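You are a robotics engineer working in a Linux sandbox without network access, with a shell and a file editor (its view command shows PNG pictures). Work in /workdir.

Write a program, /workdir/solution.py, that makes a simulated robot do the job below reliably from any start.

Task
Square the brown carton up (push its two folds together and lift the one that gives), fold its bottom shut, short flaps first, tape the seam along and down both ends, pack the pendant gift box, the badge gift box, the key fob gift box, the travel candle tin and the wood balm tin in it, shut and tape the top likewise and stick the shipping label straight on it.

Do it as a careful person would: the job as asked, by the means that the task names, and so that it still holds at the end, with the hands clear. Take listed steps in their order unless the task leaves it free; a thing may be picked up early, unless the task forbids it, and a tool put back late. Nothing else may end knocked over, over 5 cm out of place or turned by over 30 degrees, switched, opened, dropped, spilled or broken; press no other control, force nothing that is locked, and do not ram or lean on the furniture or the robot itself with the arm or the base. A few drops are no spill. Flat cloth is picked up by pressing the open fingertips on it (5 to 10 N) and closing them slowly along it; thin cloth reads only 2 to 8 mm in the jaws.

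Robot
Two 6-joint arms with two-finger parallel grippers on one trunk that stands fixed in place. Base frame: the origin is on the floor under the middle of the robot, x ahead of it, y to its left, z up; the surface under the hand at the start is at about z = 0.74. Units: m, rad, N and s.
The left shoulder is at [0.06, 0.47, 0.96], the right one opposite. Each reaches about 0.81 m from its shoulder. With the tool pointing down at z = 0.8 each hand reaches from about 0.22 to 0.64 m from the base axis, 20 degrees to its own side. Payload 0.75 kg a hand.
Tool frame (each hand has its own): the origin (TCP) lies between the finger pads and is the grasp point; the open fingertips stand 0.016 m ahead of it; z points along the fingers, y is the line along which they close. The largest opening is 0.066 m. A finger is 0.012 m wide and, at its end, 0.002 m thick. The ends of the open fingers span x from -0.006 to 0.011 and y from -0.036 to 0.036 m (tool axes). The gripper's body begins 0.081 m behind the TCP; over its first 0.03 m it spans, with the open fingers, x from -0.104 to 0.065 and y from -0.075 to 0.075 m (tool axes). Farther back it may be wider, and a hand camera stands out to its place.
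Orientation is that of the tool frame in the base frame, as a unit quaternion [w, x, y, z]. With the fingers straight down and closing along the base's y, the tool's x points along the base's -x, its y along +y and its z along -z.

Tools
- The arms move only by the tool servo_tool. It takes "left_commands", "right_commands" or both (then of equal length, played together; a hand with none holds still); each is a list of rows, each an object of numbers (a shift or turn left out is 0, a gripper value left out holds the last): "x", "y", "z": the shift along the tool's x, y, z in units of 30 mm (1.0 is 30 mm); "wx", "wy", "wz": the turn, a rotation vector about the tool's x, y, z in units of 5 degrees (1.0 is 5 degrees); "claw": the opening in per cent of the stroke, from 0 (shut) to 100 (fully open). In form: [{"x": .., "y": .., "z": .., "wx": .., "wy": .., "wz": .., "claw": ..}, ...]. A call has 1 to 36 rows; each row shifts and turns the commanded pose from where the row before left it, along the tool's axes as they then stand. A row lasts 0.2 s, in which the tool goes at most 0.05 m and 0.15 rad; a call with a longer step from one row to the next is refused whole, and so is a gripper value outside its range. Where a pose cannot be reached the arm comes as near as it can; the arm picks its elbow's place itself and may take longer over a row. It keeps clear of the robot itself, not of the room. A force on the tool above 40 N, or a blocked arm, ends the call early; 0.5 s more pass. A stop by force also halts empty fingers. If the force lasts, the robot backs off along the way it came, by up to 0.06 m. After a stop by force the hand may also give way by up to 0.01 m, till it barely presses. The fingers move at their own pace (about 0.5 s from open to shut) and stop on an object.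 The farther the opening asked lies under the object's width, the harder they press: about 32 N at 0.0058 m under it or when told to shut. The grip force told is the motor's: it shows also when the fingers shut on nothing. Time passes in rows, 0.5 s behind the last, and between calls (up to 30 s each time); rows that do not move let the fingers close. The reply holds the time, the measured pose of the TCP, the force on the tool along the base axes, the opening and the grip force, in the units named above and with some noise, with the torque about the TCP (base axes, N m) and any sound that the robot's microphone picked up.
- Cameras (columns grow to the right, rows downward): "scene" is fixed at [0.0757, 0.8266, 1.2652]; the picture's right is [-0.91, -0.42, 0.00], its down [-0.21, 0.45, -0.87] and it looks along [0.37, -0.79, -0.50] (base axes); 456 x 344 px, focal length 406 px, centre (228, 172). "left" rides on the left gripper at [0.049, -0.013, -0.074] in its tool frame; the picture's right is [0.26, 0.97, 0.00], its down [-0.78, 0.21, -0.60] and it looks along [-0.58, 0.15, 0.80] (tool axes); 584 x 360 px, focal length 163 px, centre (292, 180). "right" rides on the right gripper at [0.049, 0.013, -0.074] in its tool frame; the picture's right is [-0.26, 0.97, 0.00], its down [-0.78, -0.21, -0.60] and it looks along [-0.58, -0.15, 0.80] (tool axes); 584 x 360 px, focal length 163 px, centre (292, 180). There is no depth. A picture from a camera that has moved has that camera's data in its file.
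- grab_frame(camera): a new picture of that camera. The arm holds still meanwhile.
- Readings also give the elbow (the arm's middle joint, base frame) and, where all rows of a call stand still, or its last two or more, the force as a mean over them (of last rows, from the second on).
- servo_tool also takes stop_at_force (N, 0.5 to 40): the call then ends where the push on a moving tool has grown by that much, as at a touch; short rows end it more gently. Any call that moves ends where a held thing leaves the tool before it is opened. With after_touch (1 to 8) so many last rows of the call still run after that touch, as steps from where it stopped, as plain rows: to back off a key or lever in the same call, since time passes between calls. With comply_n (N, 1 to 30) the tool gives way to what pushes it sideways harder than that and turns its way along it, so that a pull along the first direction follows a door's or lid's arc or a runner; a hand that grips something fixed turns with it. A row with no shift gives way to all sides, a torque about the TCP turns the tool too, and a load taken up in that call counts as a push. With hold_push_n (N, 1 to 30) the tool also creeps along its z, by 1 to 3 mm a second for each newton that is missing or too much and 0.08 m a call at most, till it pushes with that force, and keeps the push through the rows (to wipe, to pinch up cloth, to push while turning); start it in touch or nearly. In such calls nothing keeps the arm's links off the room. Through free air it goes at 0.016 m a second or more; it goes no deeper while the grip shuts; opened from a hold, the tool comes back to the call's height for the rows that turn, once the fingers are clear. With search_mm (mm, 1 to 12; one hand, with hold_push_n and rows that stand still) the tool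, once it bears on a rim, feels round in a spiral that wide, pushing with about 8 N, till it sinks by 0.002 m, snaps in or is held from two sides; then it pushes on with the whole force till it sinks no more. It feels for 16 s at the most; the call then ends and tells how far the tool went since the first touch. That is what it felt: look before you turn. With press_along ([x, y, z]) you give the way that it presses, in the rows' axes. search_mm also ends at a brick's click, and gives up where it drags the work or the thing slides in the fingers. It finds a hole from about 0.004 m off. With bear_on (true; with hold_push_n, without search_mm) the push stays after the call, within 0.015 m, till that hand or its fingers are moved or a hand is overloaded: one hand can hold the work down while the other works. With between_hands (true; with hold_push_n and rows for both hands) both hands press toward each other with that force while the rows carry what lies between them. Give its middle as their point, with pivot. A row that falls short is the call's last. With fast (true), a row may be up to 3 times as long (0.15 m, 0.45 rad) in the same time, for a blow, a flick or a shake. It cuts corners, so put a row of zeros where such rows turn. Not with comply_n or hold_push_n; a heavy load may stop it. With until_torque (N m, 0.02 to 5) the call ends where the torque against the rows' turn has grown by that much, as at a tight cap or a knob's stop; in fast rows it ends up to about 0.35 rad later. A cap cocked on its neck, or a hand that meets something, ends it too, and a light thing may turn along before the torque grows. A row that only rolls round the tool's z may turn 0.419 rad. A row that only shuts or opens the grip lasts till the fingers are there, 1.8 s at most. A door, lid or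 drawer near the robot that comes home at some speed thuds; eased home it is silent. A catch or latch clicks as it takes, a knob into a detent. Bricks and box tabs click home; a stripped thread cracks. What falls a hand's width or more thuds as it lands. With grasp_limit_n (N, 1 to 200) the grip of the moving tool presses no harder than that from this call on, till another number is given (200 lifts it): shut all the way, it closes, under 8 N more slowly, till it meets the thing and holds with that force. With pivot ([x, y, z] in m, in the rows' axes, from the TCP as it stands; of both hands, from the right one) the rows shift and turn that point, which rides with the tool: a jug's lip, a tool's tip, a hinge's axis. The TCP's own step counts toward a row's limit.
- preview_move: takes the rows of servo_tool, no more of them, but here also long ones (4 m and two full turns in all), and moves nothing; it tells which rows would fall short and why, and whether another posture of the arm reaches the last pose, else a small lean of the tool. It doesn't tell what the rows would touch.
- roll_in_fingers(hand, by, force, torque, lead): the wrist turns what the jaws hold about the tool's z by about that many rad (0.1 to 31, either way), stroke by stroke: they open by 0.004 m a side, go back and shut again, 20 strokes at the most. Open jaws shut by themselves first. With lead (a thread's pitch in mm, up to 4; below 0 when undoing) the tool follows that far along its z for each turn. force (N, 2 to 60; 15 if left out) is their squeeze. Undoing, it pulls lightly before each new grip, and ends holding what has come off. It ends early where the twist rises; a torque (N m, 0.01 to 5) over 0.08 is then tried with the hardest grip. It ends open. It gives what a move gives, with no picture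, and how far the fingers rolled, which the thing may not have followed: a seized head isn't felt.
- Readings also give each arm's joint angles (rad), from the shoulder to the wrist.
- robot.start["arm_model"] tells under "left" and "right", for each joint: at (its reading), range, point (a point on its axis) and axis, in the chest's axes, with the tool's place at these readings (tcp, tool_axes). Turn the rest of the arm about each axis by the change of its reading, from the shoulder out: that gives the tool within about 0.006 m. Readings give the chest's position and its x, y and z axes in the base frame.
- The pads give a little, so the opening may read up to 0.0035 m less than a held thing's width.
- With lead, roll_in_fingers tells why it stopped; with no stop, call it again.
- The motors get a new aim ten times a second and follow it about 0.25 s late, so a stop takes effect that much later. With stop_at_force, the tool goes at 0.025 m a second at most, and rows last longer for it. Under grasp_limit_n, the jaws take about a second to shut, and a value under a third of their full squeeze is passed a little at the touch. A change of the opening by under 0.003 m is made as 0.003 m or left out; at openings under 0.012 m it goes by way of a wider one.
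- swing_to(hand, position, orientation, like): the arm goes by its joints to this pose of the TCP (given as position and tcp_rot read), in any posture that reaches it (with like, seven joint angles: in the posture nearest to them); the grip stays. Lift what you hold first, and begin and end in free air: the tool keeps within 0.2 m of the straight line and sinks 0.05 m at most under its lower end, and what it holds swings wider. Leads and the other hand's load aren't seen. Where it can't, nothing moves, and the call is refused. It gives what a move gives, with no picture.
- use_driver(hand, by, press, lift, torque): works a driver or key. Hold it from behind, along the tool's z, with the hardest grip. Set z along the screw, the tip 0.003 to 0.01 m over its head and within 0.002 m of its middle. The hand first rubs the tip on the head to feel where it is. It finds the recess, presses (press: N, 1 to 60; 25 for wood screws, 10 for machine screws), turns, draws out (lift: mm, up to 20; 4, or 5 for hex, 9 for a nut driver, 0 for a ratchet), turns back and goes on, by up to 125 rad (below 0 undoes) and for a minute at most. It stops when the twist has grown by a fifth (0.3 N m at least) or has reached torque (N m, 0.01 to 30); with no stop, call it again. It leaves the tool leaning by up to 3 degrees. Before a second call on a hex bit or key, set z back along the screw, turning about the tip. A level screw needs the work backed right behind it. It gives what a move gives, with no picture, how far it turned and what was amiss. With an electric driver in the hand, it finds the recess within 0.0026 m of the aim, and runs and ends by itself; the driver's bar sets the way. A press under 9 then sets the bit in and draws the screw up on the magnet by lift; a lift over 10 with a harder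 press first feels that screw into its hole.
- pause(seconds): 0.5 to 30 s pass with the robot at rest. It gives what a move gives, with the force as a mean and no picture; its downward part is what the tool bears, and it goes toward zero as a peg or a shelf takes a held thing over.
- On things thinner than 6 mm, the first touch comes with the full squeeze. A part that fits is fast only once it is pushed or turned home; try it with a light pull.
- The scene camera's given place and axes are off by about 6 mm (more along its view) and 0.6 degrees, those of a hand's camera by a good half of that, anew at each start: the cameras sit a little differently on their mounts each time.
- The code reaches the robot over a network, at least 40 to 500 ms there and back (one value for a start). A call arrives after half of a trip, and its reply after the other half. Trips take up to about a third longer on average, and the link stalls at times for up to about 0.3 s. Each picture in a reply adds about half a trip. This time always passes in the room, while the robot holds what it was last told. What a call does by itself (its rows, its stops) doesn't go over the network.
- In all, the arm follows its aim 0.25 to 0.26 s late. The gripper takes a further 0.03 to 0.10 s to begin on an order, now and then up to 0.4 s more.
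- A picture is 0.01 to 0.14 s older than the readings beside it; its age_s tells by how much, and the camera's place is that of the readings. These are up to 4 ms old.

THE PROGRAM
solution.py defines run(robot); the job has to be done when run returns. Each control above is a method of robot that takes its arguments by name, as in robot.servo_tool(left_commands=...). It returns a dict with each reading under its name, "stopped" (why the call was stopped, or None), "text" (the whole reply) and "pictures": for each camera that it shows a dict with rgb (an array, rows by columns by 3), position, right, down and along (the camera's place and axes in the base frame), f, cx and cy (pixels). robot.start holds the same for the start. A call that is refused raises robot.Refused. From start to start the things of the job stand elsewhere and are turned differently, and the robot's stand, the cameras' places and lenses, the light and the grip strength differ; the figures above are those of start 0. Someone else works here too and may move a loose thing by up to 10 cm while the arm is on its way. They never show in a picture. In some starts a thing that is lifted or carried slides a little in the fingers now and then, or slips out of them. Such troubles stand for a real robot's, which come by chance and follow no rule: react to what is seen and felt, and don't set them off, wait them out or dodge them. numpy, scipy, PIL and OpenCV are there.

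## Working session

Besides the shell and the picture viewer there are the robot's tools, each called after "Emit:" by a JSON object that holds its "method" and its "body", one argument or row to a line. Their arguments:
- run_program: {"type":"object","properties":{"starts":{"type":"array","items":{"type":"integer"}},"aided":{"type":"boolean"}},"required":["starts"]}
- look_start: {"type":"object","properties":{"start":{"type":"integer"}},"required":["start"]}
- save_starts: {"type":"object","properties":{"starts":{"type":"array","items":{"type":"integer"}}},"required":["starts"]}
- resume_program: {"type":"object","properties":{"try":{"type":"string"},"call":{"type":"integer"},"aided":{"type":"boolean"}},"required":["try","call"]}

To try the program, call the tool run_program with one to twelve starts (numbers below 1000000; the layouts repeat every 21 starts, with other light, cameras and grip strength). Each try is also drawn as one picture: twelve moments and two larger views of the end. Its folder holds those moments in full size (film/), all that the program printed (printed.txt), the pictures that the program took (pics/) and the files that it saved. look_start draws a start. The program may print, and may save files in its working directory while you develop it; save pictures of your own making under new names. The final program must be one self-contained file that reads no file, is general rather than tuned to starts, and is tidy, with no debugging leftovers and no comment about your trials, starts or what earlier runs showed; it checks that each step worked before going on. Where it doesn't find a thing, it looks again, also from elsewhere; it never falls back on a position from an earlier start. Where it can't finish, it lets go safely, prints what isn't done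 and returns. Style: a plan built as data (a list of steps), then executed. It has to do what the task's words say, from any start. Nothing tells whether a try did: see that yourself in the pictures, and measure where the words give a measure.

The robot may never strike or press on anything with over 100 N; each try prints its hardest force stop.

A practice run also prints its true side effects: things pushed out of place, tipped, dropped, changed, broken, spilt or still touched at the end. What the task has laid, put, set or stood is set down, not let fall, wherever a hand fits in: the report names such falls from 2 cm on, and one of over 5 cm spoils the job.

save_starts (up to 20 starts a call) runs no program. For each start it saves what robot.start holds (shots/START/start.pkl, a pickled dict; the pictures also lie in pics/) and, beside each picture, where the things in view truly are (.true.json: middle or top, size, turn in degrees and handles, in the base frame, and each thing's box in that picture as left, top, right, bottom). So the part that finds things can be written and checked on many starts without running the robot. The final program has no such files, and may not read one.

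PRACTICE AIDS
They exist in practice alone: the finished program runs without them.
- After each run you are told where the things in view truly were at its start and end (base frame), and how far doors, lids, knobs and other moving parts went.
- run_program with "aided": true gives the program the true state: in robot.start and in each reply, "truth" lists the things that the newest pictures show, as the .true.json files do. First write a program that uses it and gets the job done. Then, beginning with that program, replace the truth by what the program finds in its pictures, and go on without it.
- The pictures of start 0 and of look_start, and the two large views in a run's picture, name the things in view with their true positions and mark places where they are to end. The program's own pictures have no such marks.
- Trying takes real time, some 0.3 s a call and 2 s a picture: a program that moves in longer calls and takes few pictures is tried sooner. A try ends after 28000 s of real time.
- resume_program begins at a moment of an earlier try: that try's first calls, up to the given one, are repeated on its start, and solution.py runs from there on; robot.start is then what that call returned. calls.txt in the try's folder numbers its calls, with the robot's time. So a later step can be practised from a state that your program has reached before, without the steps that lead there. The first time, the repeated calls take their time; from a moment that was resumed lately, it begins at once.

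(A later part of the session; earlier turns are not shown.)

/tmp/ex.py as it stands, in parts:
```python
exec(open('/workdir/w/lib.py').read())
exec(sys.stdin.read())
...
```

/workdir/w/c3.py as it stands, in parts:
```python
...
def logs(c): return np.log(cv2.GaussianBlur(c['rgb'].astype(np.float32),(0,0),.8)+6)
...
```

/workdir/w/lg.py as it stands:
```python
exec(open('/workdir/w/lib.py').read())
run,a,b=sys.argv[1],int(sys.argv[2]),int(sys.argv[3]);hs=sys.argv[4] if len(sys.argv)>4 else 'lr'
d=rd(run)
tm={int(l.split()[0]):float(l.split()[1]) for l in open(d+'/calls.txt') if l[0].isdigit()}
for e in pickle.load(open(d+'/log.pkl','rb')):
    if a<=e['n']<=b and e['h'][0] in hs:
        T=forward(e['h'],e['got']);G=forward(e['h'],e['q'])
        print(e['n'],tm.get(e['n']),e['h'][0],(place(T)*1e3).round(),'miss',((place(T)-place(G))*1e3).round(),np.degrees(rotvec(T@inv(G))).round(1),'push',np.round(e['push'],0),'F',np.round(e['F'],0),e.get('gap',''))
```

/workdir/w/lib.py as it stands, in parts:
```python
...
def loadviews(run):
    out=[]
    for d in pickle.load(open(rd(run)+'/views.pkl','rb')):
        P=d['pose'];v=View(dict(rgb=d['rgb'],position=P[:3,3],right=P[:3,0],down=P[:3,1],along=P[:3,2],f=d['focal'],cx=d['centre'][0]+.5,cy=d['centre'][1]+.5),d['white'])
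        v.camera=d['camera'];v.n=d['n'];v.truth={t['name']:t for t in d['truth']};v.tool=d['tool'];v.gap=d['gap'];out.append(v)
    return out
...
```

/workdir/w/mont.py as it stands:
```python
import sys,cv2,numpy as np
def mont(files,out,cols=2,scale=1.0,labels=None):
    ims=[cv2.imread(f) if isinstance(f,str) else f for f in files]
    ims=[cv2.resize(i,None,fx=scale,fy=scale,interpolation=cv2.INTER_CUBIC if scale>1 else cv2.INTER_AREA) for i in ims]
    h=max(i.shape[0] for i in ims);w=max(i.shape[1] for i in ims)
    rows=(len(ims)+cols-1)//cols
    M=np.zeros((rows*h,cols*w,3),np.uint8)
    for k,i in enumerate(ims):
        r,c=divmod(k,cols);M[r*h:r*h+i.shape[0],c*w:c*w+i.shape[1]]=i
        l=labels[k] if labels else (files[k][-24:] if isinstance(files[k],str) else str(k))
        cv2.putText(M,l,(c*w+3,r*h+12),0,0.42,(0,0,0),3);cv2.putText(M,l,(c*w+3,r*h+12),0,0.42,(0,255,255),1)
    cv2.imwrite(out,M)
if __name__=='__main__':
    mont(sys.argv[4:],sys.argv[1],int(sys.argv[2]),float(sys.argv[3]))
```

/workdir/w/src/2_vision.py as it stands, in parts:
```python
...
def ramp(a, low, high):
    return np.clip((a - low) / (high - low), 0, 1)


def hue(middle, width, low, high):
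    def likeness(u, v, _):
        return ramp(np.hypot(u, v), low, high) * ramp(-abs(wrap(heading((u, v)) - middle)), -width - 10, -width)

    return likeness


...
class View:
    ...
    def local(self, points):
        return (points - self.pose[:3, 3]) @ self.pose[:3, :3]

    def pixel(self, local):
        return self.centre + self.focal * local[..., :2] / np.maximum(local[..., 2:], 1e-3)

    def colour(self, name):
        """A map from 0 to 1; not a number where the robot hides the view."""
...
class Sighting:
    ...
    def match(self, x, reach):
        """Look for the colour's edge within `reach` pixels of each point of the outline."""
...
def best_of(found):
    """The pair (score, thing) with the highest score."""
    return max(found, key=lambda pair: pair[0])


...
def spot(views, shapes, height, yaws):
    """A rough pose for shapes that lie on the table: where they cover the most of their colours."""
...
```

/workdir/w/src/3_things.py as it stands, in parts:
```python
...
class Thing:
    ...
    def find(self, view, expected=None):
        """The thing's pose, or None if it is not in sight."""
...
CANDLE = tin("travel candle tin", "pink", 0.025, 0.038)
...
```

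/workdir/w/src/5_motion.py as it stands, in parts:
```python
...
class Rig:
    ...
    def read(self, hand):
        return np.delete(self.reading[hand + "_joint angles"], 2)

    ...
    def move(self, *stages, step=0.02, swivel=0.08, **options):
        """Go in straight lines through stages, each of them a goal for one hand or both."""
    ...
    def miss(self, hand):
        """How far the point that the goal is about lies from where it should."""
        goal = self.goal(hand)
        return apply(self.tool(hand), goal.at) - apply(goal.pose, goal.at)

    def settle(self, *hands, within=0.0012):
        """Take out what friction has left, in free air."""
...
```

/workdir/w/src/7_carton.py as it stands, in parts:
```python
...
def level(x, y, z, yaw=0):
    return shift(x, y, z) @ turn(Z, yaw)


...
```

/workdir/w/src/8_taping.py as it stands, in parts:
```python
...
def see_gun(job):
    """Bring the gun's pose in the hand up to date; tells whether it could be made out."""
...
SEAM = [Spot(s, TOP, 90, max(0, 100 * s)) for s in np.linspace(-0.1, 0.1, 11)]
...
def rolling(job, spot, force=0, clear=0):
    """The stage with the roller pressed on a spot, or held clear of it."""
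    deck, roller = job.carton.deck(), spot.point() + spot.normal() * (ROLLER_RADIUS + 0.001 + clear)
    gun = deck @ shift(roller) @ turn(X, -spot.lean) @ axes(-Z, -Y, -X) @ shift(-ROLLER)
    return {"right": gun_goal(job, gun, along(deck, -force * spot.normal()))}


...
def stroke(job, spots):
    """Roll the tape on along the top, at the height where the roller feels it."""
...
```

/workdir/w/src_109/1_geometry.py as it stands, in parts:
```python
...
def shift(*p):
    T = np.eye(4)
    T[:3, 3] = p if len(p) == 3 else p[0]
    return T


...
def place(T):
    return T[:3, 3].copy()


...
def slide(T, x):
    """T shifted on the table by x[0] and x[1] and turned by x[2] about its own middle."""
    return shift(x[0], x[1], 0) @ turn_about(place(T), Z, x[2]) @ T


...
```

View /workdir/w/a.png

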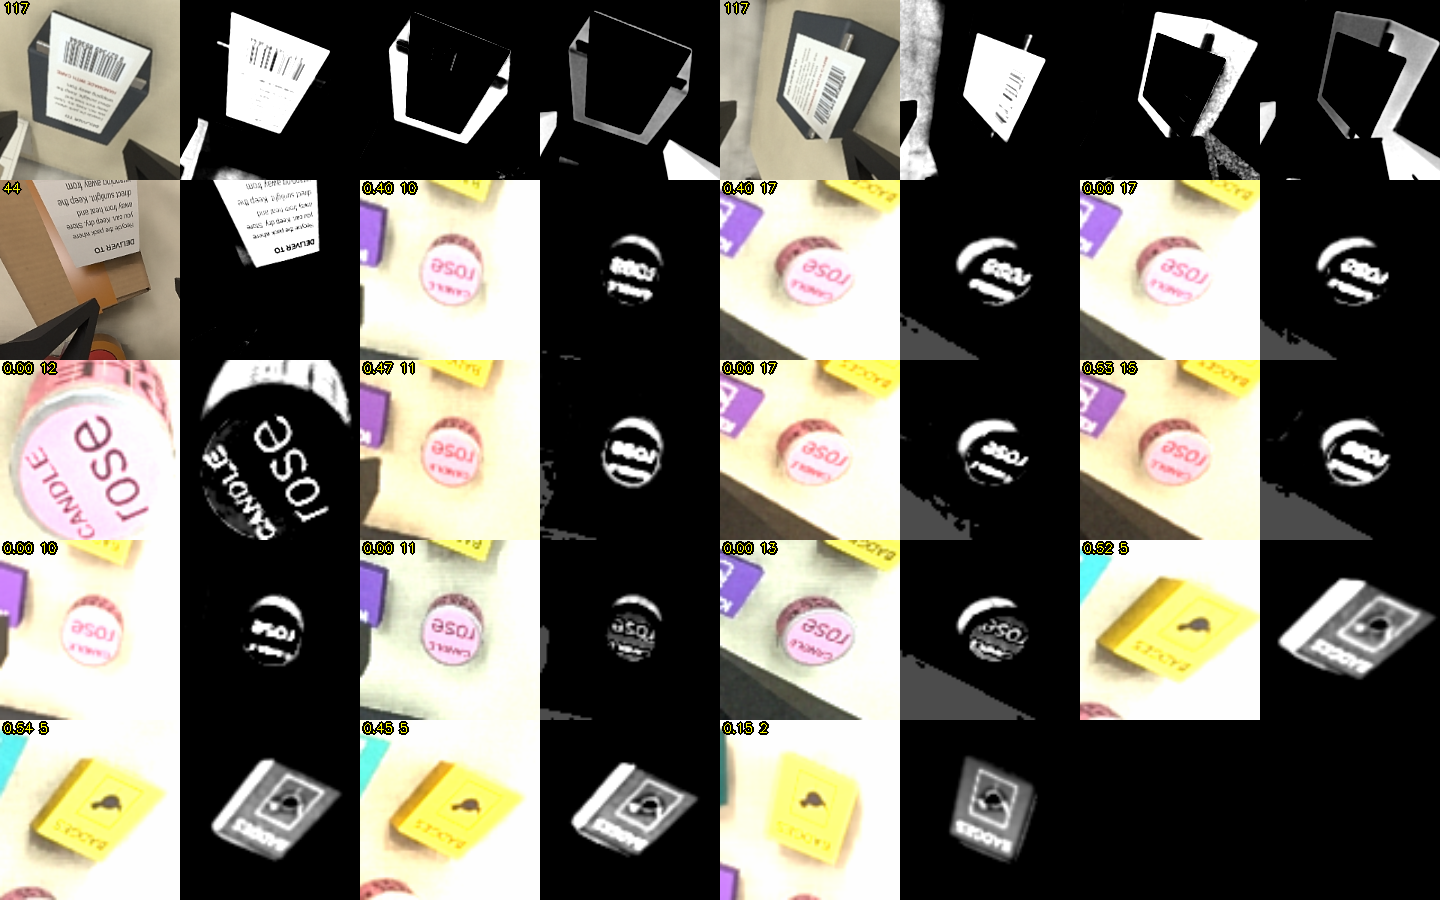

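```bash
cd /workdir; python3 - <<'E'
import glob
def rep(pat,a,b):
    f=glob.glob('/workdir/w/src/'+pat+'*')[0];s=open(f).read()
    assert s.count(a)==1,(pat,s.count(a));open(f,'w').write(s.replace(a,b))
rep('2_vision','''        red_burnt_out = ramp(logs[..., 0], *np.log((252, 259))) * ramp(logs[..., 0] - logs[..., 1], 0.02, 0.1)
        logs[..., 0] += 0.12 * red_burnt_out
        logs -= self.white
        self.u, self.v = logs[..., 0] - logs[..., 1], logs[..., 1] - logs[..., 2]
''','''        burnt_out = ramp(logs[..., 0], *np.log((252, 259)))
        logs -= self.white
        self.u, self.v = logs[..., 0] - logs[..., 1], logs[..., 1] - logs[..., 2]
        self.u += burnt_out * (self.v < 0) * np.clip(3 * self.u, 0, 0.2)  # pink loses its red first
''')
rep('2_vision','hue(86, 10, 0.2, 0.7)','hue(86, 10, 0.2, 0.55)')
rep('8_taping','''    rig = job.rig
    rig.move(rolling(job, spots[0], clear=0.008), step=0.015)
    see_gun(job)
    rig.move(rolling(job, spots[0], clear=0.008))
    rig.settle("right")
    rig.move(rolling(job, spots[0]), rolling(job, spots[0], 6), step=0.004)
    felt = np.clip(rig.miss("right")[2], -0.01, 0)
    rig.move(*[rolling(job, spot, 6, felt) for spot in spots], step=0.007)
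''','''    rig = job.rig
    for inward in (0, 0.007, 0.014):
        first = replace(spots[0], along_seam=spots[0].along_seam + inward)
        rig.move(rolling(job, first, clear=0.008), step=0.015)
        see_gun(job)
        rig.move(rolling(job, first, clear=0.008))
        rig.settle("right")
        rig.move(rolling(job, first), rolling(job, first, 6), step=0.004)
        slid_off_the_edge = norm(rig.miss("right")[:2]) > 0.01
        if not slid_off_the_edge:
            break
        rig.move(rolling(job, spots[0], clear=0.015), step=0.008)
    felt = np.clip(rig.miss("right")[2], -0.01, 0)
    rig.move(*[rolling(job, spot, 6, felt) for spot in [first] + spots[1:]], step=0.007)
''')
rep('8_taping','''    stroke(job, SEAM[4:])
''','''    stroke(job, SEAM[4:] + [replace(SEAM[-1], along_seam=0.103)])
''')
E
python3 /tmp/ex.py </dev/null & python3 - <<'E'
exec(open('/workdir/w/lib.py').read())
V=[v for v in loadviews('114_start11') if v.camera=='left' and 430<v.n<447]
for v in V: f=CANDLE.find(v);print(v.n,None if f is None else place(f)*1e3,CANDLE.match(v,level(.357,.379,.759))[0])
E
wait
```

```text
432 None 0.0
434 [354.71 378.02 759.  ] 0.8095238095238095
436 [354.18 379.03 759.  ] 0.7333333333333333
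439 [355.53 378.94 759.  ] 0.95
442 None 0.0
445 None 0.0
pendant gi 30 | 0: lost  0 wrong 2 err 0.1 | 150: lost  0 wrong 2 err 0.1 | 235: lost  0 wrong 2 err 0.1 | 265: lost  0 wrong 2 err 0.4 | 300: lost  0 wrong 2 err 0.5
badge gift 29 | 0: lost  0 wrong 0 err 0.1 | 150: lost  0 wrong 0 err 0.1 | 235: lost  2 wrong 0 err 0.3 | 265: lost  1 wrong 0 err 0.7 | 300: lost  5 wrong 0 err 0.9
key fob gi 29 | 0: lost  0 wrong 2 err 0.1 | 150: lost  0 wrong 2 err 0.2 | 235: lost  1 wrong 1 err 0.2 | 265: lost  0 wrong 2 err 0.3 | 300: lost  0 wrong 2 err 0.4
travel can 29 | 0: lost  1 wrong 0 err 0.0 | 150: lost  1 wrong 0 err 0.1 | 235: lost  1 wrong 0 err 0.2 | 265: lost  9 wrong 0 err 0.4 | 300: lost 17 wrong 0 err 0.1
wood balm  31 | 0: lost  1 wrong 1 err 0.1 | 150: lost  1 wrong 1 err 0.1 | 235: lost  1 wrong 1 err 0.1 | 265: lost  1 wrong 1 err 0.2 | 300: lost  3 wrong 2 err 0.3
red tape g 31 | 0: lost  0 wrong 2 err 0.0 | 150: lost  0 wrong 2 err 0.1 | 235: lost  0 wrong 2 err 0.1 | 265: lost  0 wrong 2 err 0.3 | 300: lost  1 wrong 2 err 0.2
shipping l 28 | 0: lost  9 wrong 0 err 0.0 | 150: lost  8 wrong 0 err 0.0 | 235: lost  9 wrong 0 err 0.1 | 265: lost 15 wrong 0 err 0.2 | 300: lost 22 wrong 0 err 0.4
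```

```bash
cd /workdir; python3 - <<'E'
exec(open('/workdir/w/lib.py').read())
g=lambda m:cv2.cvtColor((np.nan_to_num(m,nan=.3)*255).astype(np.uint8),8)
V=[v for v in loadviews('114_start11') if v.camera=='left' and 430<v.n<447];ims=[];labs=[]
for v in V:
    T=level(.405,.4,.759) if v.n==432 else level(.357,.379,.759)
    s,P=CANDLE.match(v,T);R=spot([v],CANDLE.shapes,CANDLE.height,CANDLE.yaws);print(v.n,s,(place(P)-place(T))*1e3,(place(R)-place(T))*1e3,CANDLE.match(v,R)[0])
    p=v.pixel(v.local(place(T))).astype(int);r=60;y,x=np.clip(p[1]-r,0,360-2*r),np.clip(p[0]-r,0,584-2*r);sl=np.s_[y:y+2*r,x:x+2*r]
    for im in [v.rgb[...,::-1],g(v.colour('pink'))]: ims.append(cv2.resize(im[sl],(240,240)));labs.append(str(v.n))
mont(ims,'/workdir/w/a.png',6,1,labs)
E
```

```text
432 0.9333333333333333 [-2.33  1.72  0.  ] [-10.  10.   0.] 0.4666666666666667
434 0.8095238095238095 [-1.84 -1.25  0.  ] [-2. -4.  0.] 0.8095238095238095
436 0.7333333333333333 [-2.89 -0.15  0.  ] [-7.  1.  0.] 0.7333333333333333
439 0.95 [-1.47 -0.06  0.  ] [-2.  1.  0.] 0.95
442 0.0 [0. 0. 0.] [  8. 151.   0.] 0.0
445 0.0 [0. 0. 0.] [  33. -259.    0.] 0.0
```

View /workdir/w/a.png

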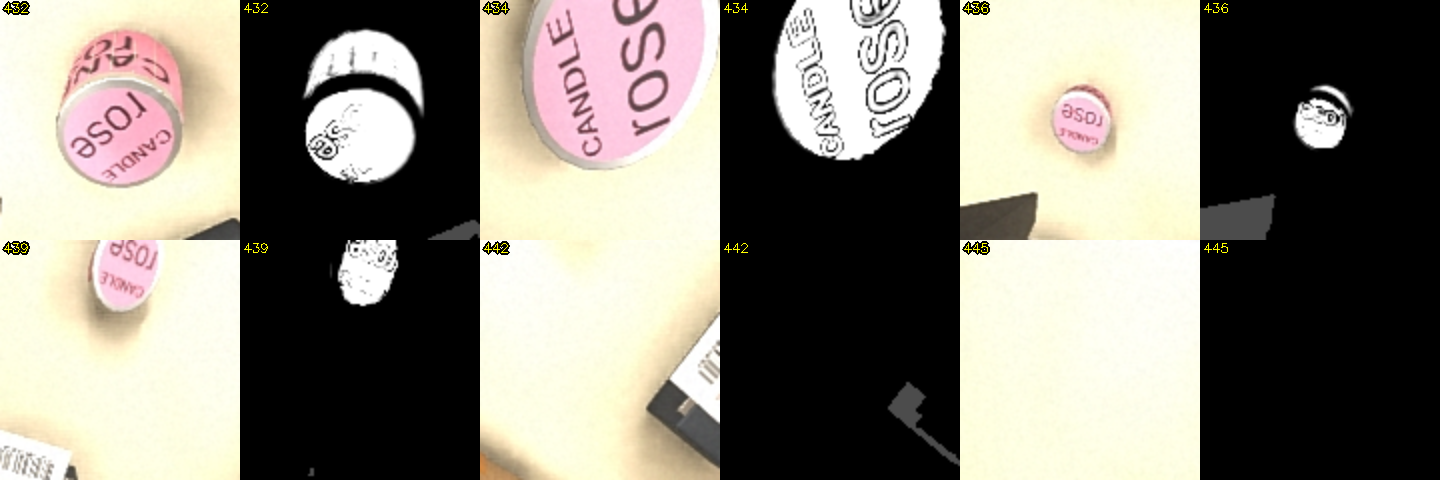

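```bash
cd /workdir; python3 - <<'E'
import glob
def rep(pat,a,b):
    f=glob.glob('/workdir/w/src/'+pat+'*')[0];s=open(f).read()
    assert s.count(a)==1,(pat,s.count(a));open(f,'w').write(s.replace(a,b))
rep('3_things','''            others = [self.match(view, slide(rough, (0, 0, yaw))) for yaw in (0, 25, -25, 90)]
            share, pose = best_of([(share, pose)] + others)
''','''            guesses = [slide(rough, (0, 0, yaw)) for yaw in (0, 25, -25, 90)]
            guesses += [shift(way * 0.012) @ rough for way in (X, -X, Y, -Y)]
            share, pose = best_of([(share, pose)] + [self.match(view, guess) for guess in guesses])
''')
E
python3 /tmp/ex.py </dev/null; python3 w/mk.py 19 <<'E'
_stroke=stroke
def stroke(job, spots):
    n=job.rig.robot.n;_stroke(job,spots);L=[e for e in job.rig.robot.log if e['h']=='right' and e['n']>n and e['push'][2]<-5]
    print(' S',*['F%.1f g%.1f'%(e['F'][2],e['gap']) for e in L],end='')
AFTER=False
E
```

```text
pendant gi 30 | 0: lost  0 wrong 2 err 0.1 | 150: lost  0 wrong 2 err 0.1 | 235: lost  0 wrong 2 err 0.1 | 265: lost  0 wrong 2 err 0.4 | 300: lost  0 wrong 2 err 0.5
badge gift 29 | 0: lost  0 wrong 0 err 0.1 | 150: lost  0 wrong 0 err 0.1 | 235: lost  1 wrong 0 err 0.3 | 265: lost  1 wrong 0 err 0.8 | 300: lost  5 wrong 0 err 0.9
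key fob gi 29 | 0: lost  0 wrong 2 err 0.2 | 150: lost  0 wrong 2 err 0.2 | 235: lost  0 wrong 1 err 0.3 | 265: lost  0 wrong 2 err 0.3 | 300: lost  0 wrong 2 err 0.4
travel can 29 | 0: lost  0 wrong 0 err 0.0 | 150: lost  0 wrong 0 err 0.1 | 235: lost  1 wrong 0 err 0.1 | 265: lost  9 wrong 0 err 0.4 | 300: lost 17 wrong 0 err 0.1
wood balm  31 | 0: lost  0 wrong 0 err 0.2 | 150: lost  0 wrong 0 err 0.2 | 235: lost  0 wrong 0 err 0.1 | 265: lost  1 wrong 0 err 0.2 | 300: lost  2 wrong 1 err 0.2
red tape g 31 | 0: lost  0 wrong 2 err 0.1 | 150: lost  0 wrong 2 err 0.1 | 235: lost  0 wrong 2 err 0.1 | 265: lost  0 wrong 2 err 0.2 | 300: lost  1 wrong 1 err 0.2
shipping l 28 | 0: lost  9 wrong 0 err 0.0 | 150: lost  7 wrong 0 err 0.0 | 235: lost  9 wrong 0 err 0.1 | 265: lost 15 wrong 0 err 0.2 | 300: lost 22 wrong 0 err 0.4
```

Emit:
{"method": "run_program", "body": {
  "starts": [123,11,129],
  "aided": true
}}

```text
start 123: the program ran to its end; ended at 1198 s after 713 calls; force stops 0; side effects: none; picture: runs/115_start123/film.png
truly, at the start (base frame, m): brown carton middle [0.425, 0.105, 0.742], turned -90.0 degrees; pendant gift box middle [0.31, 0.295, 0.753], turned -86.0 degrees; brown carton inside top [0.38, 0.105, 0.818], turned -90.0 degrees; badge gift box middle [0.315, 0.39, 0.756], turned -96.0 degrees; key fob gift box middle [0.395, 0.3, 0.751], turned -93.0 degrees; travel candle tin middle [0.405, 0.4, 0.759], turned -90.0 degrees; wood balm tin middle [0.435, -0.39, 0.752], turned -90.0 degrees; shipping label middle [0.54, 0.34, 0.815], turned -90.0 degrees; brown carton back bottom flap middle [0.336, -0.045, 0.751], turned to 0.0 degrees (shut 90.0, open 0.0); label feeder middle [0.566, 0.34, 0.777], turned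 -90.0 degrees; brown carton back wall middle [0.425, -0.045, 0.751], turned to 178.0 degrees (shut 90.0, open 0.0); brown carton front bottom flap middle [0.336, 0.105, 0.742], turned to 0.0 degrees (shut 90.0, open 0.0); brown carton left bottom flap middle [0.34, 0.14, 0.748], turned to 0.0 degrees (shut 90.0, open 0.0); brown carton left wall middle [0.425, 0.14, 0.748], turned to 2.0 degrees (shut 90.0, open 0.0); brown carton back top flap middle [0.514, -0.045, 0.751], turned to 0.0 degrees (shut 90.0, open 0.0); brown carton front top flap middle [0.514, 0.105, 0.742], turned to 0.0 degrees (shut 90.0, open 0.0)
truly, at the end (base frame, m): brown carton middle [0.459, -0.023, 0.792], turned -41.0 degrees; shipping label middle [0.43, -0.058, 0.845], turned -131.0 degrees; red tape gun middle [0.48, -0.282, 0.786], turned -18.0 degrees; label feeder middle [0.566, 0.34, 0.777], turned -90.0 degrees; brown carton back wall middle [0.362, -0.143, 0.792], turned to 92.5 degrees (shut 90.0, open 0.0); brown carton back top flap middle [0.388, -0.114, 0.843], turned to 90.3 degrees (shut 90.0, open 0.0); brown carton right wall middle [0.495, -0.157, 0.792], turned to 87.5 degrees (shut 90.0, open 0.0); brown carton front top flap middle [0.434, -0.052, 0.843], turned to 90.4 degrees (shut 90.0, open 0.0); brown carton left top flap middle [0.356, -0.033, 0.835], turned to 96.2 degrees (shut 90.0, open 0.0)
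truly, parts that move: brown carton back bottom flap turns from 90 (shut) to 0 (open) degrees: 0 at the start, 0 to 90.6 on the way, 90.3 at the end; brown carton back wall turns from 90 (shut) to 0 (open) degrees: 178 at the start, 45 to 178 on the way, 92.5 at the end; brown carton front bottom flap turns from 90 (shut) to 0 (open) degrees: 0 at the start, 0 to 90.5 on the way, 90.2 at the end; brown carton left bottom flap turns from 90 (shut) to 0 (open) degrees: 0 at the start, 0 to 172 on the way, 94 at the end; brown carton left wall turns from 90 (shut) to 0 (open) degrees: 2 at the start, 2 to 135 on the way, 87.5 at the end; brown carton back top flap turns from 90 (shut) to 0 (open) degrees: 0 at the start, -82.2 to 90.5 on the way, 90.3 at the end; brown carton front top flap turns from 90 (shut) to 0 (open) degrees: 0 at the start, -75.4 to 90.5 on the way, 90.4 at the end; brown carton left top flap turns from 90 (shut) to 0 (open) degrees: 0 at the start, 0 to 172 on the way, 96.2 at the end
 [0] m1.00 m1.00 m0.92 [1] m0.94 [2] m0.92 [3] m0.87 [4] S F6.6 g21.7 F2.6 g21.7 S F7.2 g21.7 F1.2 g21.7 m0.83 [5] m0.91 [6] m0.88 [7] m0.84 [8] m0.84 [9] m0.76 I penda t 0  [10] m0.82 I badge t 0  [11] m0.78 I key f t 0  [12] m0.78 I trave t 0  [13] m0.85 I wood  t 0  [14] m0.84 [15] m0.79 [16] S F7.0 g21.7 F2.8 g21.7 S F6.1 g21.7 F3.2 g21.7    # 643 STOP row 5 (right hand): the held thing left the tool; the commanded pose is no
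Could not tape the top: stopped in row 5 (right hand): the held thing left the tool; the commanded pose is now the measured one.
   FAILED at call 645 ['tape:1559', 'lay_strip:1528', 'leave_carton:1502', 'put_gun_back:1366', 'move:780', 'play:1888', 'play:767']
 >> 646  c 411,-87,792 y49 e -2,5,1 -1.6 w 87.5 lt 96 rb 96
 m0.81 m0.84 [17] m0.84 [18] m0.77   L 712  430,-58,845 yaw -131.0 tilt 0 size 76,114,0 z 844,845 feeder 566,340,777 -90.0 tip 350,159,1030 miss 0,-2,0 F -3,1,-1 g65.5
 [19]

start 11: the program ran to its end; ended at 1075 s after 711 calls; force stops 0; side effects: none; picture: runs/115_start11/film.png
truly, at the start (base frame, m): brown carton middle [0.425, 0.105, 0.742], turned -90.0 degrees; pendant gift box middle [0.31, 0.295, 0.753], turned -86.0 degrees; brown carton inside top [0.38, 0.105, 0.818], turned -90.0 degrees; badge gift box middle [0.315, 0.39, 0.756], turned -96.0 degrees; key fob gift box middle [0.395, 0.3, 0.751], turned -93.0 degrees; travel candle tin middle [0.405, 0.4, 0.759], turned -90.0 degrees; wood balm tin middle [0.435, -0.39, 0.752], turned -90.0 degrees; shipping label middle [0.54, 0.34, 0.815], turned -90.0 degrees; brown carton back bottom flap middle [0.336, -0.045, 0.751], turned to 0.0 degrees (shut 90.0, open 0.0); brown carton back wall middle [0.425, -0.045, 0.751], turned to 178.0 degrees (shut 90.0, open 0.0); brown carton front bottom flap middle [0.336, 0.105, 0.742], turned to 0.0 degrees (shut 90.0, open 0.0); brown carton back top flap middle [0.514, -0.045, 0.751], turned to 0.0 degrees (shut 90.0, open 0.0); brown carton left bottom flap middle [0.34, 0.14, 0.748], turned to 0.0 degrees (shut 90.0, open 0.0); label feeder middle [0.566, 0.34, 0.777], turned -90.0 degrees; brown carton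 left wall middle [0.425, 0.14, 0.748], turned to 2.0 degrees (shut 90.0, open 0.0); brown carton front top flap middle [0.514, 0.105, 0.742], turned to 0.0 degrees (shut 90.0, open 0.0)
truly, at the end (base frame, m): brown carton middle [0.456, -0.026, 0.792], turned -43.0 degrees; shipping label middle [0.429, -0.061, 0.845], turned -131.0 degrees; red tape gun middle [0.468, -0.271, 0.769], turned 7.0 degrees; label feeder middle [0.566, 0.34, 0.777], turned -90.0 degrees; brown carton back wall middle [0.357, -0.144, 0.792], turned to 92.5 degrees (shut 90.0, open 0.0); brown carton back top flap middle [0.382, -0.116, 0.843], turned to 90.3 degrees (shut 90.0, open 0.0); brown carton front top flap middle [0.43, -0.054, 0.843], turned to 90.5 degrees (shut 90.0, open 0.0); brown carton left top flap middle [0.353, -0.034, 0.835], turned to 96.3 degrees (shut 90.0, open 0.0)
truly, parts that move: brown carton back bottom flap turns from 90 (shut) to 0 (open) degrees: 0 at the start, -0.3 to 90.5 on the way, 90.3 at the end; brown carton back wall turns from 90 (shut) to 0 (open) degrees: 178 at the start, 45 to 178 on the way, 92.5 at the end; brown carton front bottom flap turns from 90 (shut) to 0 (open) degrees: 0 at the start, -0.1 to 90.5 on the way, 90.2 at the end; brown carton back top flap turns from 90 (shut) to 0 (open) degrees: 0 at the start, -79.1 to 90.5 on the way, 90.3 at the end; brown carton left bottom flap turns from 90 (shut) to 0 (open) degrees: 0 at the start, 0 to 172 on the way, 92.8 at the end; brown carton left wall turns from 90 (shut) to 0 (open) degrees: 2 at the start, 2 to 135 on the way, 87.5 at the end; brown carton front top flap turns from 90 (shut) to 0 (open) degrees: 0 at the start, -73.8 to 90.5 on the way, 90.5 at the end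; brown carton left top flap turns from 90 (shut) to 0 (open) degrees: 0 at the start, 0 to 172 on the way, 96.3 at the end
 [0] m1.01 m1.00 m0.95 [1] m0.94 [2]    # 106 STOP row 1 (right hand): the held thing left the tool; the commanded pose is no
 m0.95 [3] m0.91 [4] S F9.0 g21.9 F4.4 g21.9 S F8.4 g21.9 F-0.2 g21.9 m0.90 [5] m0.91 [6] m0.94 [7] m0.92 [8] m0.89 [9] m0.80 I penda t 0  [10] m0.81 I badge t 0  [11] m0.76 I key f t 0  [12] m0.82 I trave t 0  [13] m0.85 I wood  t 0  [14]    # 489 STOP row 1 (right hand): the held thing left the tool; the commanded pose is no
 m0.86 [15] m0.93 [16] S F7.9 g21.9 F3.0 g21.9 S F7.2 g21.9 F3.3 g21.9 m0.94 [17] m0.94 [18] m0.91   L 710  429,-61,845 yaw -131.0 tilt 0 size 76,114,0 z 844,845 feeder 566,340,777 -90.0 tip 350,160,1030 miss 0,-1,0 F -5,4,-1 g65.9
 [19]

start 129: the program ran to its end; ended at 1219 s after 840 calls; force stops 0; side effects: none; picture: runs/115_start129/film.png
truly, at the start (base frame, m): brown carton middle [0.391, 0.121, 0.742], turned -74.0 degrees; pendant gift box middle [0.346, 0.309, 0.753], turned -72.0 degrees; brown carton inside top [0.349, 0.109, 0.818], turned -74.0 degrees; badge gift box middle [0.292, 0.403, 0.756], turned -103.0 degrees; key fob gift box middle [0.441, 0.336, 0.751], turned -98.0 degrees; travel candle tin middle [0.418, 0.423, 0.759], turned -100.0 degrees; wood balm tin middle [0.551, -0.4, 0.752], turned -93.0 degrees; shipping label middle [0.555, 0.34, 0.815], turned -60.0 degrees; brown carton back bottom flap middle [0.348, -0.047, 0.751], turned to 0.0 degrees (shut 90.0, open 0.0); brown carton front bottom flap middle [0.306, 0.097, 0.742], turned to 0.0 degrees (shut 90.0, open 0.0); brown carton back wall middle [0.433, -0.023, 0.751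], turned to 178.0 degrees (shut 90.0, open 0.0); brown carton left bottom flap middle [0.3, 0.131, 0.748], turned to 0.0 degrees (shut 90.0, open 0.0); label feeder middle [0.577, 0.353, 0.777], turned -60.0 degrees; brown carton left wall middle [0.382, 0.155, 0.748], turned to 2.0 degrees (shut 90.0, open 0.0); brown carton back top flap middle [0.518, 0.002, 0.751], turned to 0.0 degrees (shut 90.0, open 0.0); brown carton left top flap middle [0.463, 0.179, 0.748], turned to 0.0 degrees (shut 90.0, open 0.0)
truly, at the end (base frame, m): brown carton middle [0.456, -0.027, 0.792], turned -42.0 degrees; shipping label middle [0.431, -0.064, 0.845], turned -132.0 degrees; red tape gun middle [0.444, -0.282, 0.769], turned 6.0 degrees; brown carton back top flap middle [0.384, -0.117, 0.843], turned to 90.3 degrees (shut 90.0, open 0.0); brown carton back wall middle [0.359, -0.145, 0.792], turned to 92.6 degrees (shut 90.0, open 0.0); label feeder middle [0.577, 0.353, 0.777], turned -60.0 degrees; brown carton right top flap middle [0.462, -0.137, 0.835], turned to 95.9 degrees (shut 90.0, open 0.0); brown carton front top flap middle [0.431, -0.055, 0.843], turned to 90.5 degrees (shut 90.0, open 0.0); brown carton left top flap middle [0.353, -0.036, 0.834], turned to 97.6 degrees (shut 90.0, open 0.0)
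truly, parts that move: brown carton back bottom flap turns from 90 (shut) to 0 (open) degrees: 0 at the start, 0 to 90.5 on the way, 90.2 at the end; brown carton front bottom flap turns from 90 (shut) to 0 (open) degrees: 0 at the start, 0 to 90.5 on the way, 90.2 at the end; brown carton back wall turns from 90 (shut) to 0 (open) degrees: 178 at the start, 45 to 178 on the way, 92.6 at the end; brown carton left bottom flap turns from 90 (shut) to 0 (open) degrees: 0 at the start, 0 to 172 on the way, 91.8 at the end; brown carton left wall turns from 90 (shut) to 0 (open) degrees: 2 at the start, 2 to 135 on the way, 87.4 at the end; brown carton back top flap turns from 90 (shut) to 0 (open) degrees: 0 at the start, -79.8 to 90.5 on the way, 90.3 at the end; brown carton left top flap turns from 90 (shut) to 0 (open) degrees: 0 at the start, 0 to 172 on the way, 97.6 at the end; brown carton front top flap turns from 90 (shut) to 0 (open) degrees: 0 at the start, -77.4 to 90.5 on the way, 90.5 at the end
 [0] m1.00 m1.02 m0.91 [1] m0.90 [2] m0.85 [3] m0.93Could not fold the bottom's long flaps: the carton has slid away.
   FAILED at call 170 ['fold_long_flaps:1266']
 >> 171  c 389,-102,866 y50 e 1,-1,-0 1.8 w 87.4 lb 96 ft 2 fb 53 bb 45 rb 96
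 m0.94 m0.83Could not fold the bottom's long flaps: the carton has slid away.
   FAILED at call 214 ['fold_long_flaps:1266']
 >> 215  c 392,-98,866 y50 e -1,-1,-0 0.9 w 87.4 lb 96 fb 53 bb 50 rb 96
 m0.85 m0.81 [4] S F5.6 g21.8 F1.5 g21.8 S F7.7 g21.8 F1.6 g21.8 m0.81 [5] m0.88 [6] m0.82 [7] m0.81 [8] m0.85 [9] m0.76 I penda t 0 114,88,-109 [10] m0.83 I badge t 0 71,147,-106 [11]    # MOVED key fob g 503 441,336,751 -98.0 -> 504 420,342,751 -98.0
    # MOVED key fob g 504 420,342,751 -98.0 -> 505 345,360,751 -90.0
Could not pack the key fob gift box: the key fob gift box has been moved.
   FAILED at call 508 ['pack:1638', 'pick:1621']
 >> 509  c 359,51,792 y-1 e 3,-6,1 -1.1 w 87.6 lb 92 ft -37
 m0.87 m0.78 I key f t 0 -26,-1,-5 [12] m0.75 I trave t 0 40,-2,-3 [13] m0.76 I wood  t 0 -18,-3,18 [14] m0.88 [15] m0.82 [16] S F7.4 g21.8 F3.8 g21.8 S F5.6 g21.8 F3.6 g21.8 m0.87 [17] m0.88 [18] m0.79   L 839  431,-64,845 yaw -132.0 tilt 0 size 76,114,0 z 844,845 feeder 577,353,777 -60.0 tip 350,159,1030 miss -0,0,0 F -4,3,-2 g65.7
 [19]
```

```bash
cd /workdir; python3 w/lg.py 115_start123 632 646 r; echo; python3 w/lg.py 115_start129 112 166 lr | cut -c1-120 | awk '{printf "%s%s", $0, (NR%2?"  ||  ":"\n")}' | sed 's/\[ */[/g; s/  */ /g' | cut -c1-230; cd runs/115_start123; ls pics | grep png | tail -32 | tr '\n' ' '
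```

```text
632 1031.1 r [210. 101. 930.] miss [ 2. -0.  0.] [0.1 0.1 0. ] push [0. 0. 0.] F [ 2. -9. -2.] 22.0
633 1033.8 r [244.  69. 958.] miss [ 1.  0. -6.] [-0.8  0.3  0.1] push [0. 0. 0.] F [ 0. 10. -8.] 22.0
634 1035.9 r [ 244.   71. 1059.] miss [ 1.  2. -5.] [-0.3  0.4 -0. ] push [0. 0. 0.] F [-0.  2. -8.] 22.0
635 1037.3 r [ 244.   71. 1089.] miss [ 1.  2. -5.] [-0.6  0.6  0.4] push [0. 0. 0.] F [ 1.  2. -8.] 22.0
639 1048.0 r [ 565. -221. 1058.] miss [ 2.  1. -1.] [ 0.   0.3 -0.3] push [0. 0. 0.] F [-8. -1. -4.] 22.0
641 1053.1 r [ 465. -306.  960.] miss [-0.  3. -3.] [-0.  1. -0.] push [0. 0. 0.] F [ 8.  2. -7.] 22.0

112 187.5 l [342. -16. 894.] miss [1. 1. -1.] [0.1 0.2 0.1] push [0. 0. 0.] F [3. -7. -1.] 55.4 || 112 187.5 r [483. -148. 896.] miss [-0. 1. 2.] [0.3 0. 0.2] push [0. 0. 0.] F [-8. -6. 0.] 55.8
113 189.2 l [338. -14. 956.] miss [-1. 0. -2.] [-0.2 0.2 0.3] push [0. 0. 0.] F [5. -9. 0.] 55.4 || 113 189.2 r [485. -150. 960.] miss [-1. 1. 1.] [0.1 -0.1 -0.2] push [0. 0. 0.] F [-10. -6. -2.] 55.8
114 192.1 l [335. -10. 1029.] miss [-3. 0. -1.] [-0.4 0.1 0.1] push [0. 0. 0.] F [3. -6. -0.] 55.4 || 114 192.1 r [473. -154. 1032.] miss [0. -0. -0.] [0.2 0.1 -0.2] push [0. 0. 0.] F [6. 5. 1.] 55.8
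115 194.6 l [353. 166. 1044.] miss [0. 1. -1.] [-0.4 -0.1 0. ] push [0. 0. 0.] F [6. -4. 1.] 66.0 || 115 194.6 r [351. -264. 1048.] miss [-2. 2. 3.] [0.3 0. 0.3] push [0. 0. 0.] F [4. 3. 1.] 65.7
119 198.1 l [479. 9. 1023.] miss [-1. 3. 1.] [-0.2 0.1 0.1] push [0. 0. 0.] F [1. 0. 2.] 0.0 || 119 198.1 r [336. -169. 1028.] miss [-1. -0. 1.] [0. 0.2 -0.1] push [0. 0. 0.] F [1. 0. 3.] 0.0
120 199.1 l [469. -3. 989.] miss [-2. 0. -0.] [-0.1 0.1 0.1] push [0. 0. 0.] F [0. 0. 3.] 0.0 || 120 199.1 r [346. -159. 993.] miss [1. 0. -0.] [0. 0.3 -0.2] push [0. 0. 0.] F [1. -0. 3.] 0.0
121 199.9 l [469. -3. 987.] miss [-2. 0. -2.] [0. 0.2 -0. ] push [0. 0. 0.] F [-4. 4. 1.] 0.0 || 122 200.7 l [471. -5. 991.] miss [-0. -1. 2.] [-0.4 -0.1 -0.1] push [0. 0. 0.] F [-8. 5. 0.] 0.0
122 200.7 r [345. -160. 992.] miss [0. -1. -1.] [-0.4 -0.1 0. ] push [0. 0. 0.] F [4. 2. -2.] 0.0 || 123 201.5 l [470. -3. 986.] miss [-1. 1. -3.] [0.4 0.3 0.1] push [0. 0. 0.] F [2. -1. 2.] 0.0
123 201.5 r [345. -159. 996.] miss [-1. -0. 2.] [0.1 -0.2 0.1] push [0. 0. 0.] F [3. 1. -2.] 0.0 || 124 202.7 l [468. -7. 986.] miss [5. 5. -4.] [0.6 -0. 0.7] push [0. 0. 0.] F [7. -6. -1.] 0.0
124 202.7 r [353. -151. 996.] miss [-0. -0. 2.] [0.4 0. -0. ] push [0. 0. 0.] F [-4. -3. -0.] 0.0 || 125 203.5 l [467. -9. 986.] miss [4. 3. -4.] [0.3 -0. 0.7] push [-1. -1. 0.] F [7. -3. -0.] 0.0
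125 203.5 r [353. -151. 997.] miss [0. 0. 2.] [0.5 -0.1 -0. ] push [0. 0. 0.] F [-4. -4. -1.] 0.0 || 126 204.9 l [465. -10. 968.] miss [5. 5. 2.] [0.2 -0.1 0.6] push [-1. -1. 0.] F [2. 2. 2.] 0.0
126 204.9 r [353. -151. 996.] miss [-0. -0. 1.] [0.2 0.2 -0.2] push [0. 0. 0.] F [-5. -4. -1.] 0.0 || 127 205.9 l [463. -13. 965.] miss [3. 2. -1.] [-0.1 -0.2 0.3] push [-2. -2. 0.] F [0. 5. 1.] 0.0
127 205.9 r [353. -151. 997.] miss [0. 0. 2.] [0.2 0.2 -0.1] push [0. 0. 0.] F [-5. -5. -1.] 0.0 || 128 207.2 l [458. -16. 964.] miss [-2. -1. -2.] [0.1 0.2 -0.2] push [-5. -6. 0.] F [2. 7. 2.] 0.0
128 207.2 r [360. -143. 997.] miss [1. 1. 3.] [0.2 -0.2 -0.3] push [3. 3. -1.] F [-7. -7. 1.] 0.0 || 129 208.1 l [445. -26. 964.] miss [-15. -11. -2.] [0.1 0.4 -1.5] push [-7. -7. 0.] F [2. 6. 2.] 0.0
129 208.1 r [367. -138. 997.] miss [3. 1. 4.] [0.3 -0.4 -0.2] push [5. 5. -2.] F [-6. -7. 0.] 0.0 || 130 208.9 l [444. -26. 964.] miss [-16. -11. -2.] [0.3 0.2 -1.8] push [-5. -5. 0.] F [1. 6. 2.] 0.0
130 208.9 r [368. -138. 996.] miss [3. 1. 3.] [0.3 -0.4 -0.2] push [5. 5. -2.] F [-6. -6. 2.] 0.0 || 131 209.7 l [449. -23. 961.] miss [-11. -8. -5.] [0.3 -0.1 -1.2] push [-3. -3. 0.] F [2. -0. 2.] 0.0
131 209.7 r [368. -137. 998.] miss [4. 2. 5.] [0.5 -0.5 -0.2] push [5. 5. -2.] F [-5. -5. 2.] 0.0 || 132 210.5 l [452. -20. 961.] miss [-8. -5. -5.] [0.6 0.2 -0.7] push [-1. -2. 0.] F [-4. 2. 0.] 0.0
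132 210.5 r [369. -137. 999.] miss [5. 2. 6.] [0.6 -0.5 -0.3] push [5. 5. -2.] F [-4. -3. 3.] 0.0 || 133 211.6 l [458. -14. 961.] miss [-2. 1. -5.] [0.6 0.1 -0.1] push [-0. -0. 0.] F [-4. 3. -0.] 0.0
133 211.6 r [373. -131. 998.] miss [3. 2. 7.] [1. -0.5 -0.4] push [4. 5. -3.] F [-4. -4. 6.] 0.0 || 134 212.6 l [463. -11. 961.] miss [3. 4. -5.] [0.6 -0.1 0.3] push [0. 0. 0.] F [-4. 3. 1.] 0.0
134 212.6 r [379. -124. 993.] miss [3. 2. 7.] [1. -0.6 -0.5] push [4. 4. -3.] F [-4. -4. 5.] 0.0 || 135 213.6 l [460. -13. 961.] miss [-0. 2. -5.] [0.6 0.2 -0.1] push [-0. -0. 0.] F [-4. 4. 0.] 0.0
135 213.6 r [379. -123. 992.] miss [3. 3. 6.] [0.9 -0.5 -0.4] push [4. 4. -3.] F [-5. -4. 5.] 0.0 || 136 214.6 l [465. -9. 960.] miss [5. 6. -6.] [0.6 0.3 0.7] push [1. 1. 0.] F [-3. 3. 0.] 0.0
136 214.6 r [385. -116. 983.] miss [2. 3. 6.] [1. -0.5 -0.3] push [3. 3. -4.] F [-3. -4. 6.] 0.0 || 137 215.4 l [460. -14. 961.] miss [0. 1. -5.] [0.5 0.1 0.2] push [-0. -0. 0.] F [1. -0. 0.] 0.0
137 215.4 r [385. -116. 982.] miss [2. 3. 5.] [0.9 -0.4 -0.3] push [3. 3. -4.] F [-3. -3. 4.] 0.0 || 138 216.5 l [468. -8. 961.] miss [8. 7. -5.] [0.5 -0.2 0.8] push [1. 1. 0.] F [-2. 0. 0.] 0.0
138 216.5 r [391. -109. 969.] miss [1. 2. 5.] [0.8 -0.5 -0.3] push [1. 2. -4.] F [-3. -3. 5.] 0.0 || 139 217.3 l [461. -12. 961.] miss [1. 2. -5.] [0.5 0.3 0.1] push [-0. -0. 0.] F [-5. 4. 0.] 0.0
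139 217.3 r [391. -109. 969.] miss [1. 3. 5.] [0.9 -0.5 -0.4] push [1. 2. -4.] F [-4. -3. 4.] 0.0 || 140 218.3 l [463. -11. 961.] miss [3. 3. -5.] [0.4 0. 0.1] push [0. 0. 0.] F [-2. -1. 2.] 0.0
140 218.3 r [393. -107. 953.] miss [-0. 1. 3.] [0.6 -0.1 -0.2] push [1. 1. -4.] F [2. 2. 6.] 0.0 || 141 219.4 l [467. -8. 961.] miss [7. 7. -5.] [0.4 -0.1 0.5] push [1. 1. 0.] F [-2. 2. 0.] 0.0
141 219.4 r [393. -107. 935.] miss [-1. 0. 0.] [0.1 0.5 -0.2] push [0. 0. -5.] F [0. 1. 7.] 0.0 || 142 220.2 l [459. -14. 961.] miss [-1. 0. -5.] [0.3 -0.1 -0.3] push [-0. -0. 0.] F [3. -3. 1.] 0.0
142 220.2 r [393. -107. 935.] miss [-1. 0. 0.] [0.1 0.4 -0.3] push [0. 0. -5.] F [1. 0. 8.] 0.0 || 143 221.6 l [464. -10. 988.] miss [1. 1. -2.] [0.3 0.2 0. ] push [0. 0. 0.] F [2. -1. -4.] 0.0
143 221.6 r [393. -106. 934.] miss [-1. 1. -0.] [0.2 0.2 -0.1] push [0. 0. -12.] F [2. 1. 16.] 0.0 || 144 222.6 l [450. -23. 984.] miss [-7. -5. -6.] [0.4 0.2 -0.5] push [-3. -3. -1.] F [7. -2. -0.] 0.0
144 222.6 r [393. -106. 934.] miss [-0. 2. -0.] [0.1 0.3 -0.1] push [3. 3. -12.] F [-4. -4. 8.] 0.0 || 145 223.5 l [449. -23. 984.] miss [-7. -5. -6.] [0.5 0.4 -0.5] push [-2. -2. -1.] F [1. 2. -2.] 0.0
145 223.5 r [393. -106. 934.] miss [-0. 2. -0.] [0.1 0.3 -0.1] push [3. 3. -12.] F [-4. -4. 8.] 0.0 || 146 224.3 l [452. -21. 984.] miss [-5. -3. -6.] [0.5 0.4 -0.1] push [-1. -2. -1.] F [-0. 2. -2.] 0.0
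146 224.3 r [393. -106. 934.] miss [-0. 2. -0.] [0.1 0.3 -0.1] push [3. 3. -12.] F [-4. -4. 8.] 0.0 || 147 225.1 l [453. -20. 984.] miss [-4. -2. -6.] [0.6 0.5 -0.1] push [-1. -1. -1.] F [-2. 2. -2.] 0.0
147 225.1 r [394. -105. 935.] miss [0. 2. 0.] [0.2 0.2 -0.1] push [3. 3. -12.] F [-3. -3. 9.] 0.0 || 148 225.9 l [451. -22. 983.] miss [-0. 2. -5.] [0.6 0.3 0.3] push [-2. -2. -2.] F [3. 2. 1.] 0.0
148 225.9 r [394. -105. 934.] miss [0. 2. -1.] [0.1 0.2 -0. ] push [5. 5. -12.] F [-1. -2. 7.] 0.0 || 149 226.9 l [451. -25. 981.] miss [5. 5. -5.] [0.4 0. 0.8] push [-2. -2. -3.] F [4. 2. 3.] 0.0
149 226.9 r [394. -105. 934.] miss [-0. 2. -1.] [0.2 0.3 -0.1] push [4. 5. -12.] F [-1. -2. 8.] 0.0 || 150 227.9 l [450. -25. 979.] miss [4. 5. -7.] [0.6 0.2 0.8] push [-3. -3. -3.] F [3. 3. 3.] 0.0
150 227.9 r [394. -105. 934.] miss [0. 2. -1.] [0.3 0.2 -0.2] push [4. 5. -12.] F [0. -2. 9.] 0.0 || 151 228.7 l [448. -26. 978.] miss [2. 4. -8.] [0.5 0.8 0.7] push [-4. -4. -3.] F [-0. 7. 2.] 0.0
151 228.7 r [394. -105. 935.] miss [0. 2. 0.] [0.4 0.1 -0.2] push [4. 5. -12.] F [0. -2. 10.] 0.0 || 152 229.8 l [448. -29. 975.] miss [8. 8. -6.] [0.6 0.3 0.9] push [-3. -4. -3.] F [4. 4. 4.] 0.0
152 229.8 r [393. -107. 934.] miss [-0. 1. -0.] [0.2 0.3 -0.1] push [4. 4. -12.] F [-2. -1. 11.] 0.0 || 153 230.6 l [446. -30. 974.] miss [6. 7. -8.] [0.6 0.7 1.1] push [-4. -5. -3.] F [4. 6. 3.] 0.0
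153 230.6 r [394. -107. 935.] miss [-0. 0. 0.] [0.1 0.1 -0.1] push [4. 4. -12.] F [-2. -3. 12.] 0.0 || 154 231.5 l [438. -36. 974.] miss [-1. 1. -7.] [0.4 1. 0.3] push [-5. -6. -3.] F [6. 4. 4.] 0.0
154 231.5 r [394. -107. 935.] miss [-0. 0. 0.] [0.1 0.1 -0.1] push [4. 4. -12.] F [-3. -4. 11.] 0.0 || 155 232.5 l [432. -43. 971.] miss [-0. 2. -1.] [0.1 0.4 0.1] push [-4. -5. -4.] F [4. 5. 7.] 0.0
155 232.5 r [392. -108. 934.] miss [-2. -1. -1.] [0.1 0.3 -0.1] push [3. 3. -12.] F [0. -1. 16.] 0.0 || 156 233.6 l [425. -52. 962.] miss [-1. -1. 2.] [-0.3 0.2 0.2] push [-3. -4. -4.] F [4. 2. 8.] 0.0
156 233.6 r [391. -109. 934.] miss [-2. -2. -1.] [0.1 0.6 -0. ] push [1. 2. -12.] F [-2. -2. 14.] 0.0 || 157 234.6 l [418. -60. 950.] miss [-4. -5. 6.] [-0.6 -0.1 -0.6] push [-2. -3. -4.] F [3. -0. 9.] 0.0
157 234.6 r [392. -109. 934.] miss [-2. -1. -0.] [0.2 0.5 0. ] push [1. 1. -12.] F [-0. -1. 16.] 0.0 || 158 235.4 l [419. -60. 948.] miss [-4. -5. 3.] [-0.4 -0.4 -0.5] push [-2. -2. -4.] F [1. 0. 10.] 0.0
158 235.4 r [392. -109. 934.] miss [-2. -1. -0.] [0.1 0.4 0.1] push [1. 1. -12.] F [-0. -1. 16.] 0.0 || 159 236.2 l [418. -60. 947.] miss [-4. -5. 2.] [-0.4 -0.2 -0.2] push [-1. -1. -4.] F [-1. -0. 7.] 0.0
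159 236.2 r [392. -108. 935.] miss [-2. -1. -0.] [0.2 0.5 0. ] push [1. 1. -12.] F [-0. -0. 16.] 0.0 || 160 237.1 l [418. -60. 947.] miss [-5. -5. 2.] [-0.3 -0.2 -0.3] push [-0. -0. -4.] F [-2. 1. 8.] 0.0
160 237.1 r [392. -108. 935.] miss [-2. -1. -0.] [0.2 0.5 0. ] push [1. 1. -12.] F [-0. -1. 16.] 0.0 || 161 238.1 l [417. -61. 936.] miss [-4. -6. 6.] [-0.5 0. -0.6] push [1. 1. -5.] F [-3. -2. 11.] 0.0
161 238.1 r [392. -108. 934.] miss [-2. -1. -1.] [0. 0.6 -0.1] push [0. 0. -12.] F [-0. -1. 14.] 0.0 || 162 238.9 l [418. -61. 935.] miss [-4. -5. 6.] [-0.8 0. -0.6] push [2. 2. -5.] F [-4. 2. 13.] 0.0
162 238.9 r [392. -108. 934.] miss [-2. -1. -1.] [-0. 0.6 -0.1] push [0. 0. -12.] F [-1. -1. 15.] 0.0 || 163 239.7 l [437. -47. 932.] miss [15. 8. 2.] [-0.3 -0.3 1.4] push [3. 3. -5.] F [1. 1. 10.] 0.0
163 239.7 r [392. -108. 934.] miss [-2. -0. -1.] [-0. 0.6 -0.1] push [0. 0. -12.] F [-2. -2. 15.] 0.0 || 164 240.5 l [439. -46. 932.] miss [17. 10. 2.] [-0.3 -0.2 1.8] push [1. 1. -5.] F [2. 2. 10.] 0.0
164 240.5 r [392. -108. 934.] miss [-2. -0. -1.] [-0. 0.6 -0.1] push [0. 0. -12.] F [-1. -3. 16.] 0.0 || 165 241.9 l [440. -48. 934.] miss [16. 9. 4.] [-0.2 -0.3 1.5] push [-0. -0. -6.] F [-6. 12. 11.] 0.0
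165 241.9 r [393. -109. 935.] miss [-2. 0. 0.] [0. 0.3 0.2] push [0. 0. -6.] F [-6. -5. 6.] 0.0 || 166 244.3 l [439. -44. 1017.] miss [3. 0. -1.] [0.2 -0. 0.5] push [0. 0. 0.] F [1. -2. -4.] 0.0
166 244.3 r [382. -120. 1028.] miss [-2. 1. 4.] [0.4 -0.1 0.3] push [0. 0. 0.] F [0. 2. -3.] 0.0 || 
577_right.png 584_right.png 587_right.png 591_right.png 602_right.png 611_right.png 622_right.png 636_right.png 646_right.png 659_right.png 671_right.png 688_right.png 690_right.png 694_scene.png 706_left.png 707_right.png 708_scene.png 710_left.png 711_right.png 713_left.png 714_right.png 717_left.png 721_left.png 727_right.png 728_scene.png 735_right.png 746_right.png 756_left.png 757_right.png 758_scene.png 760_right.png 761_right.png 
```

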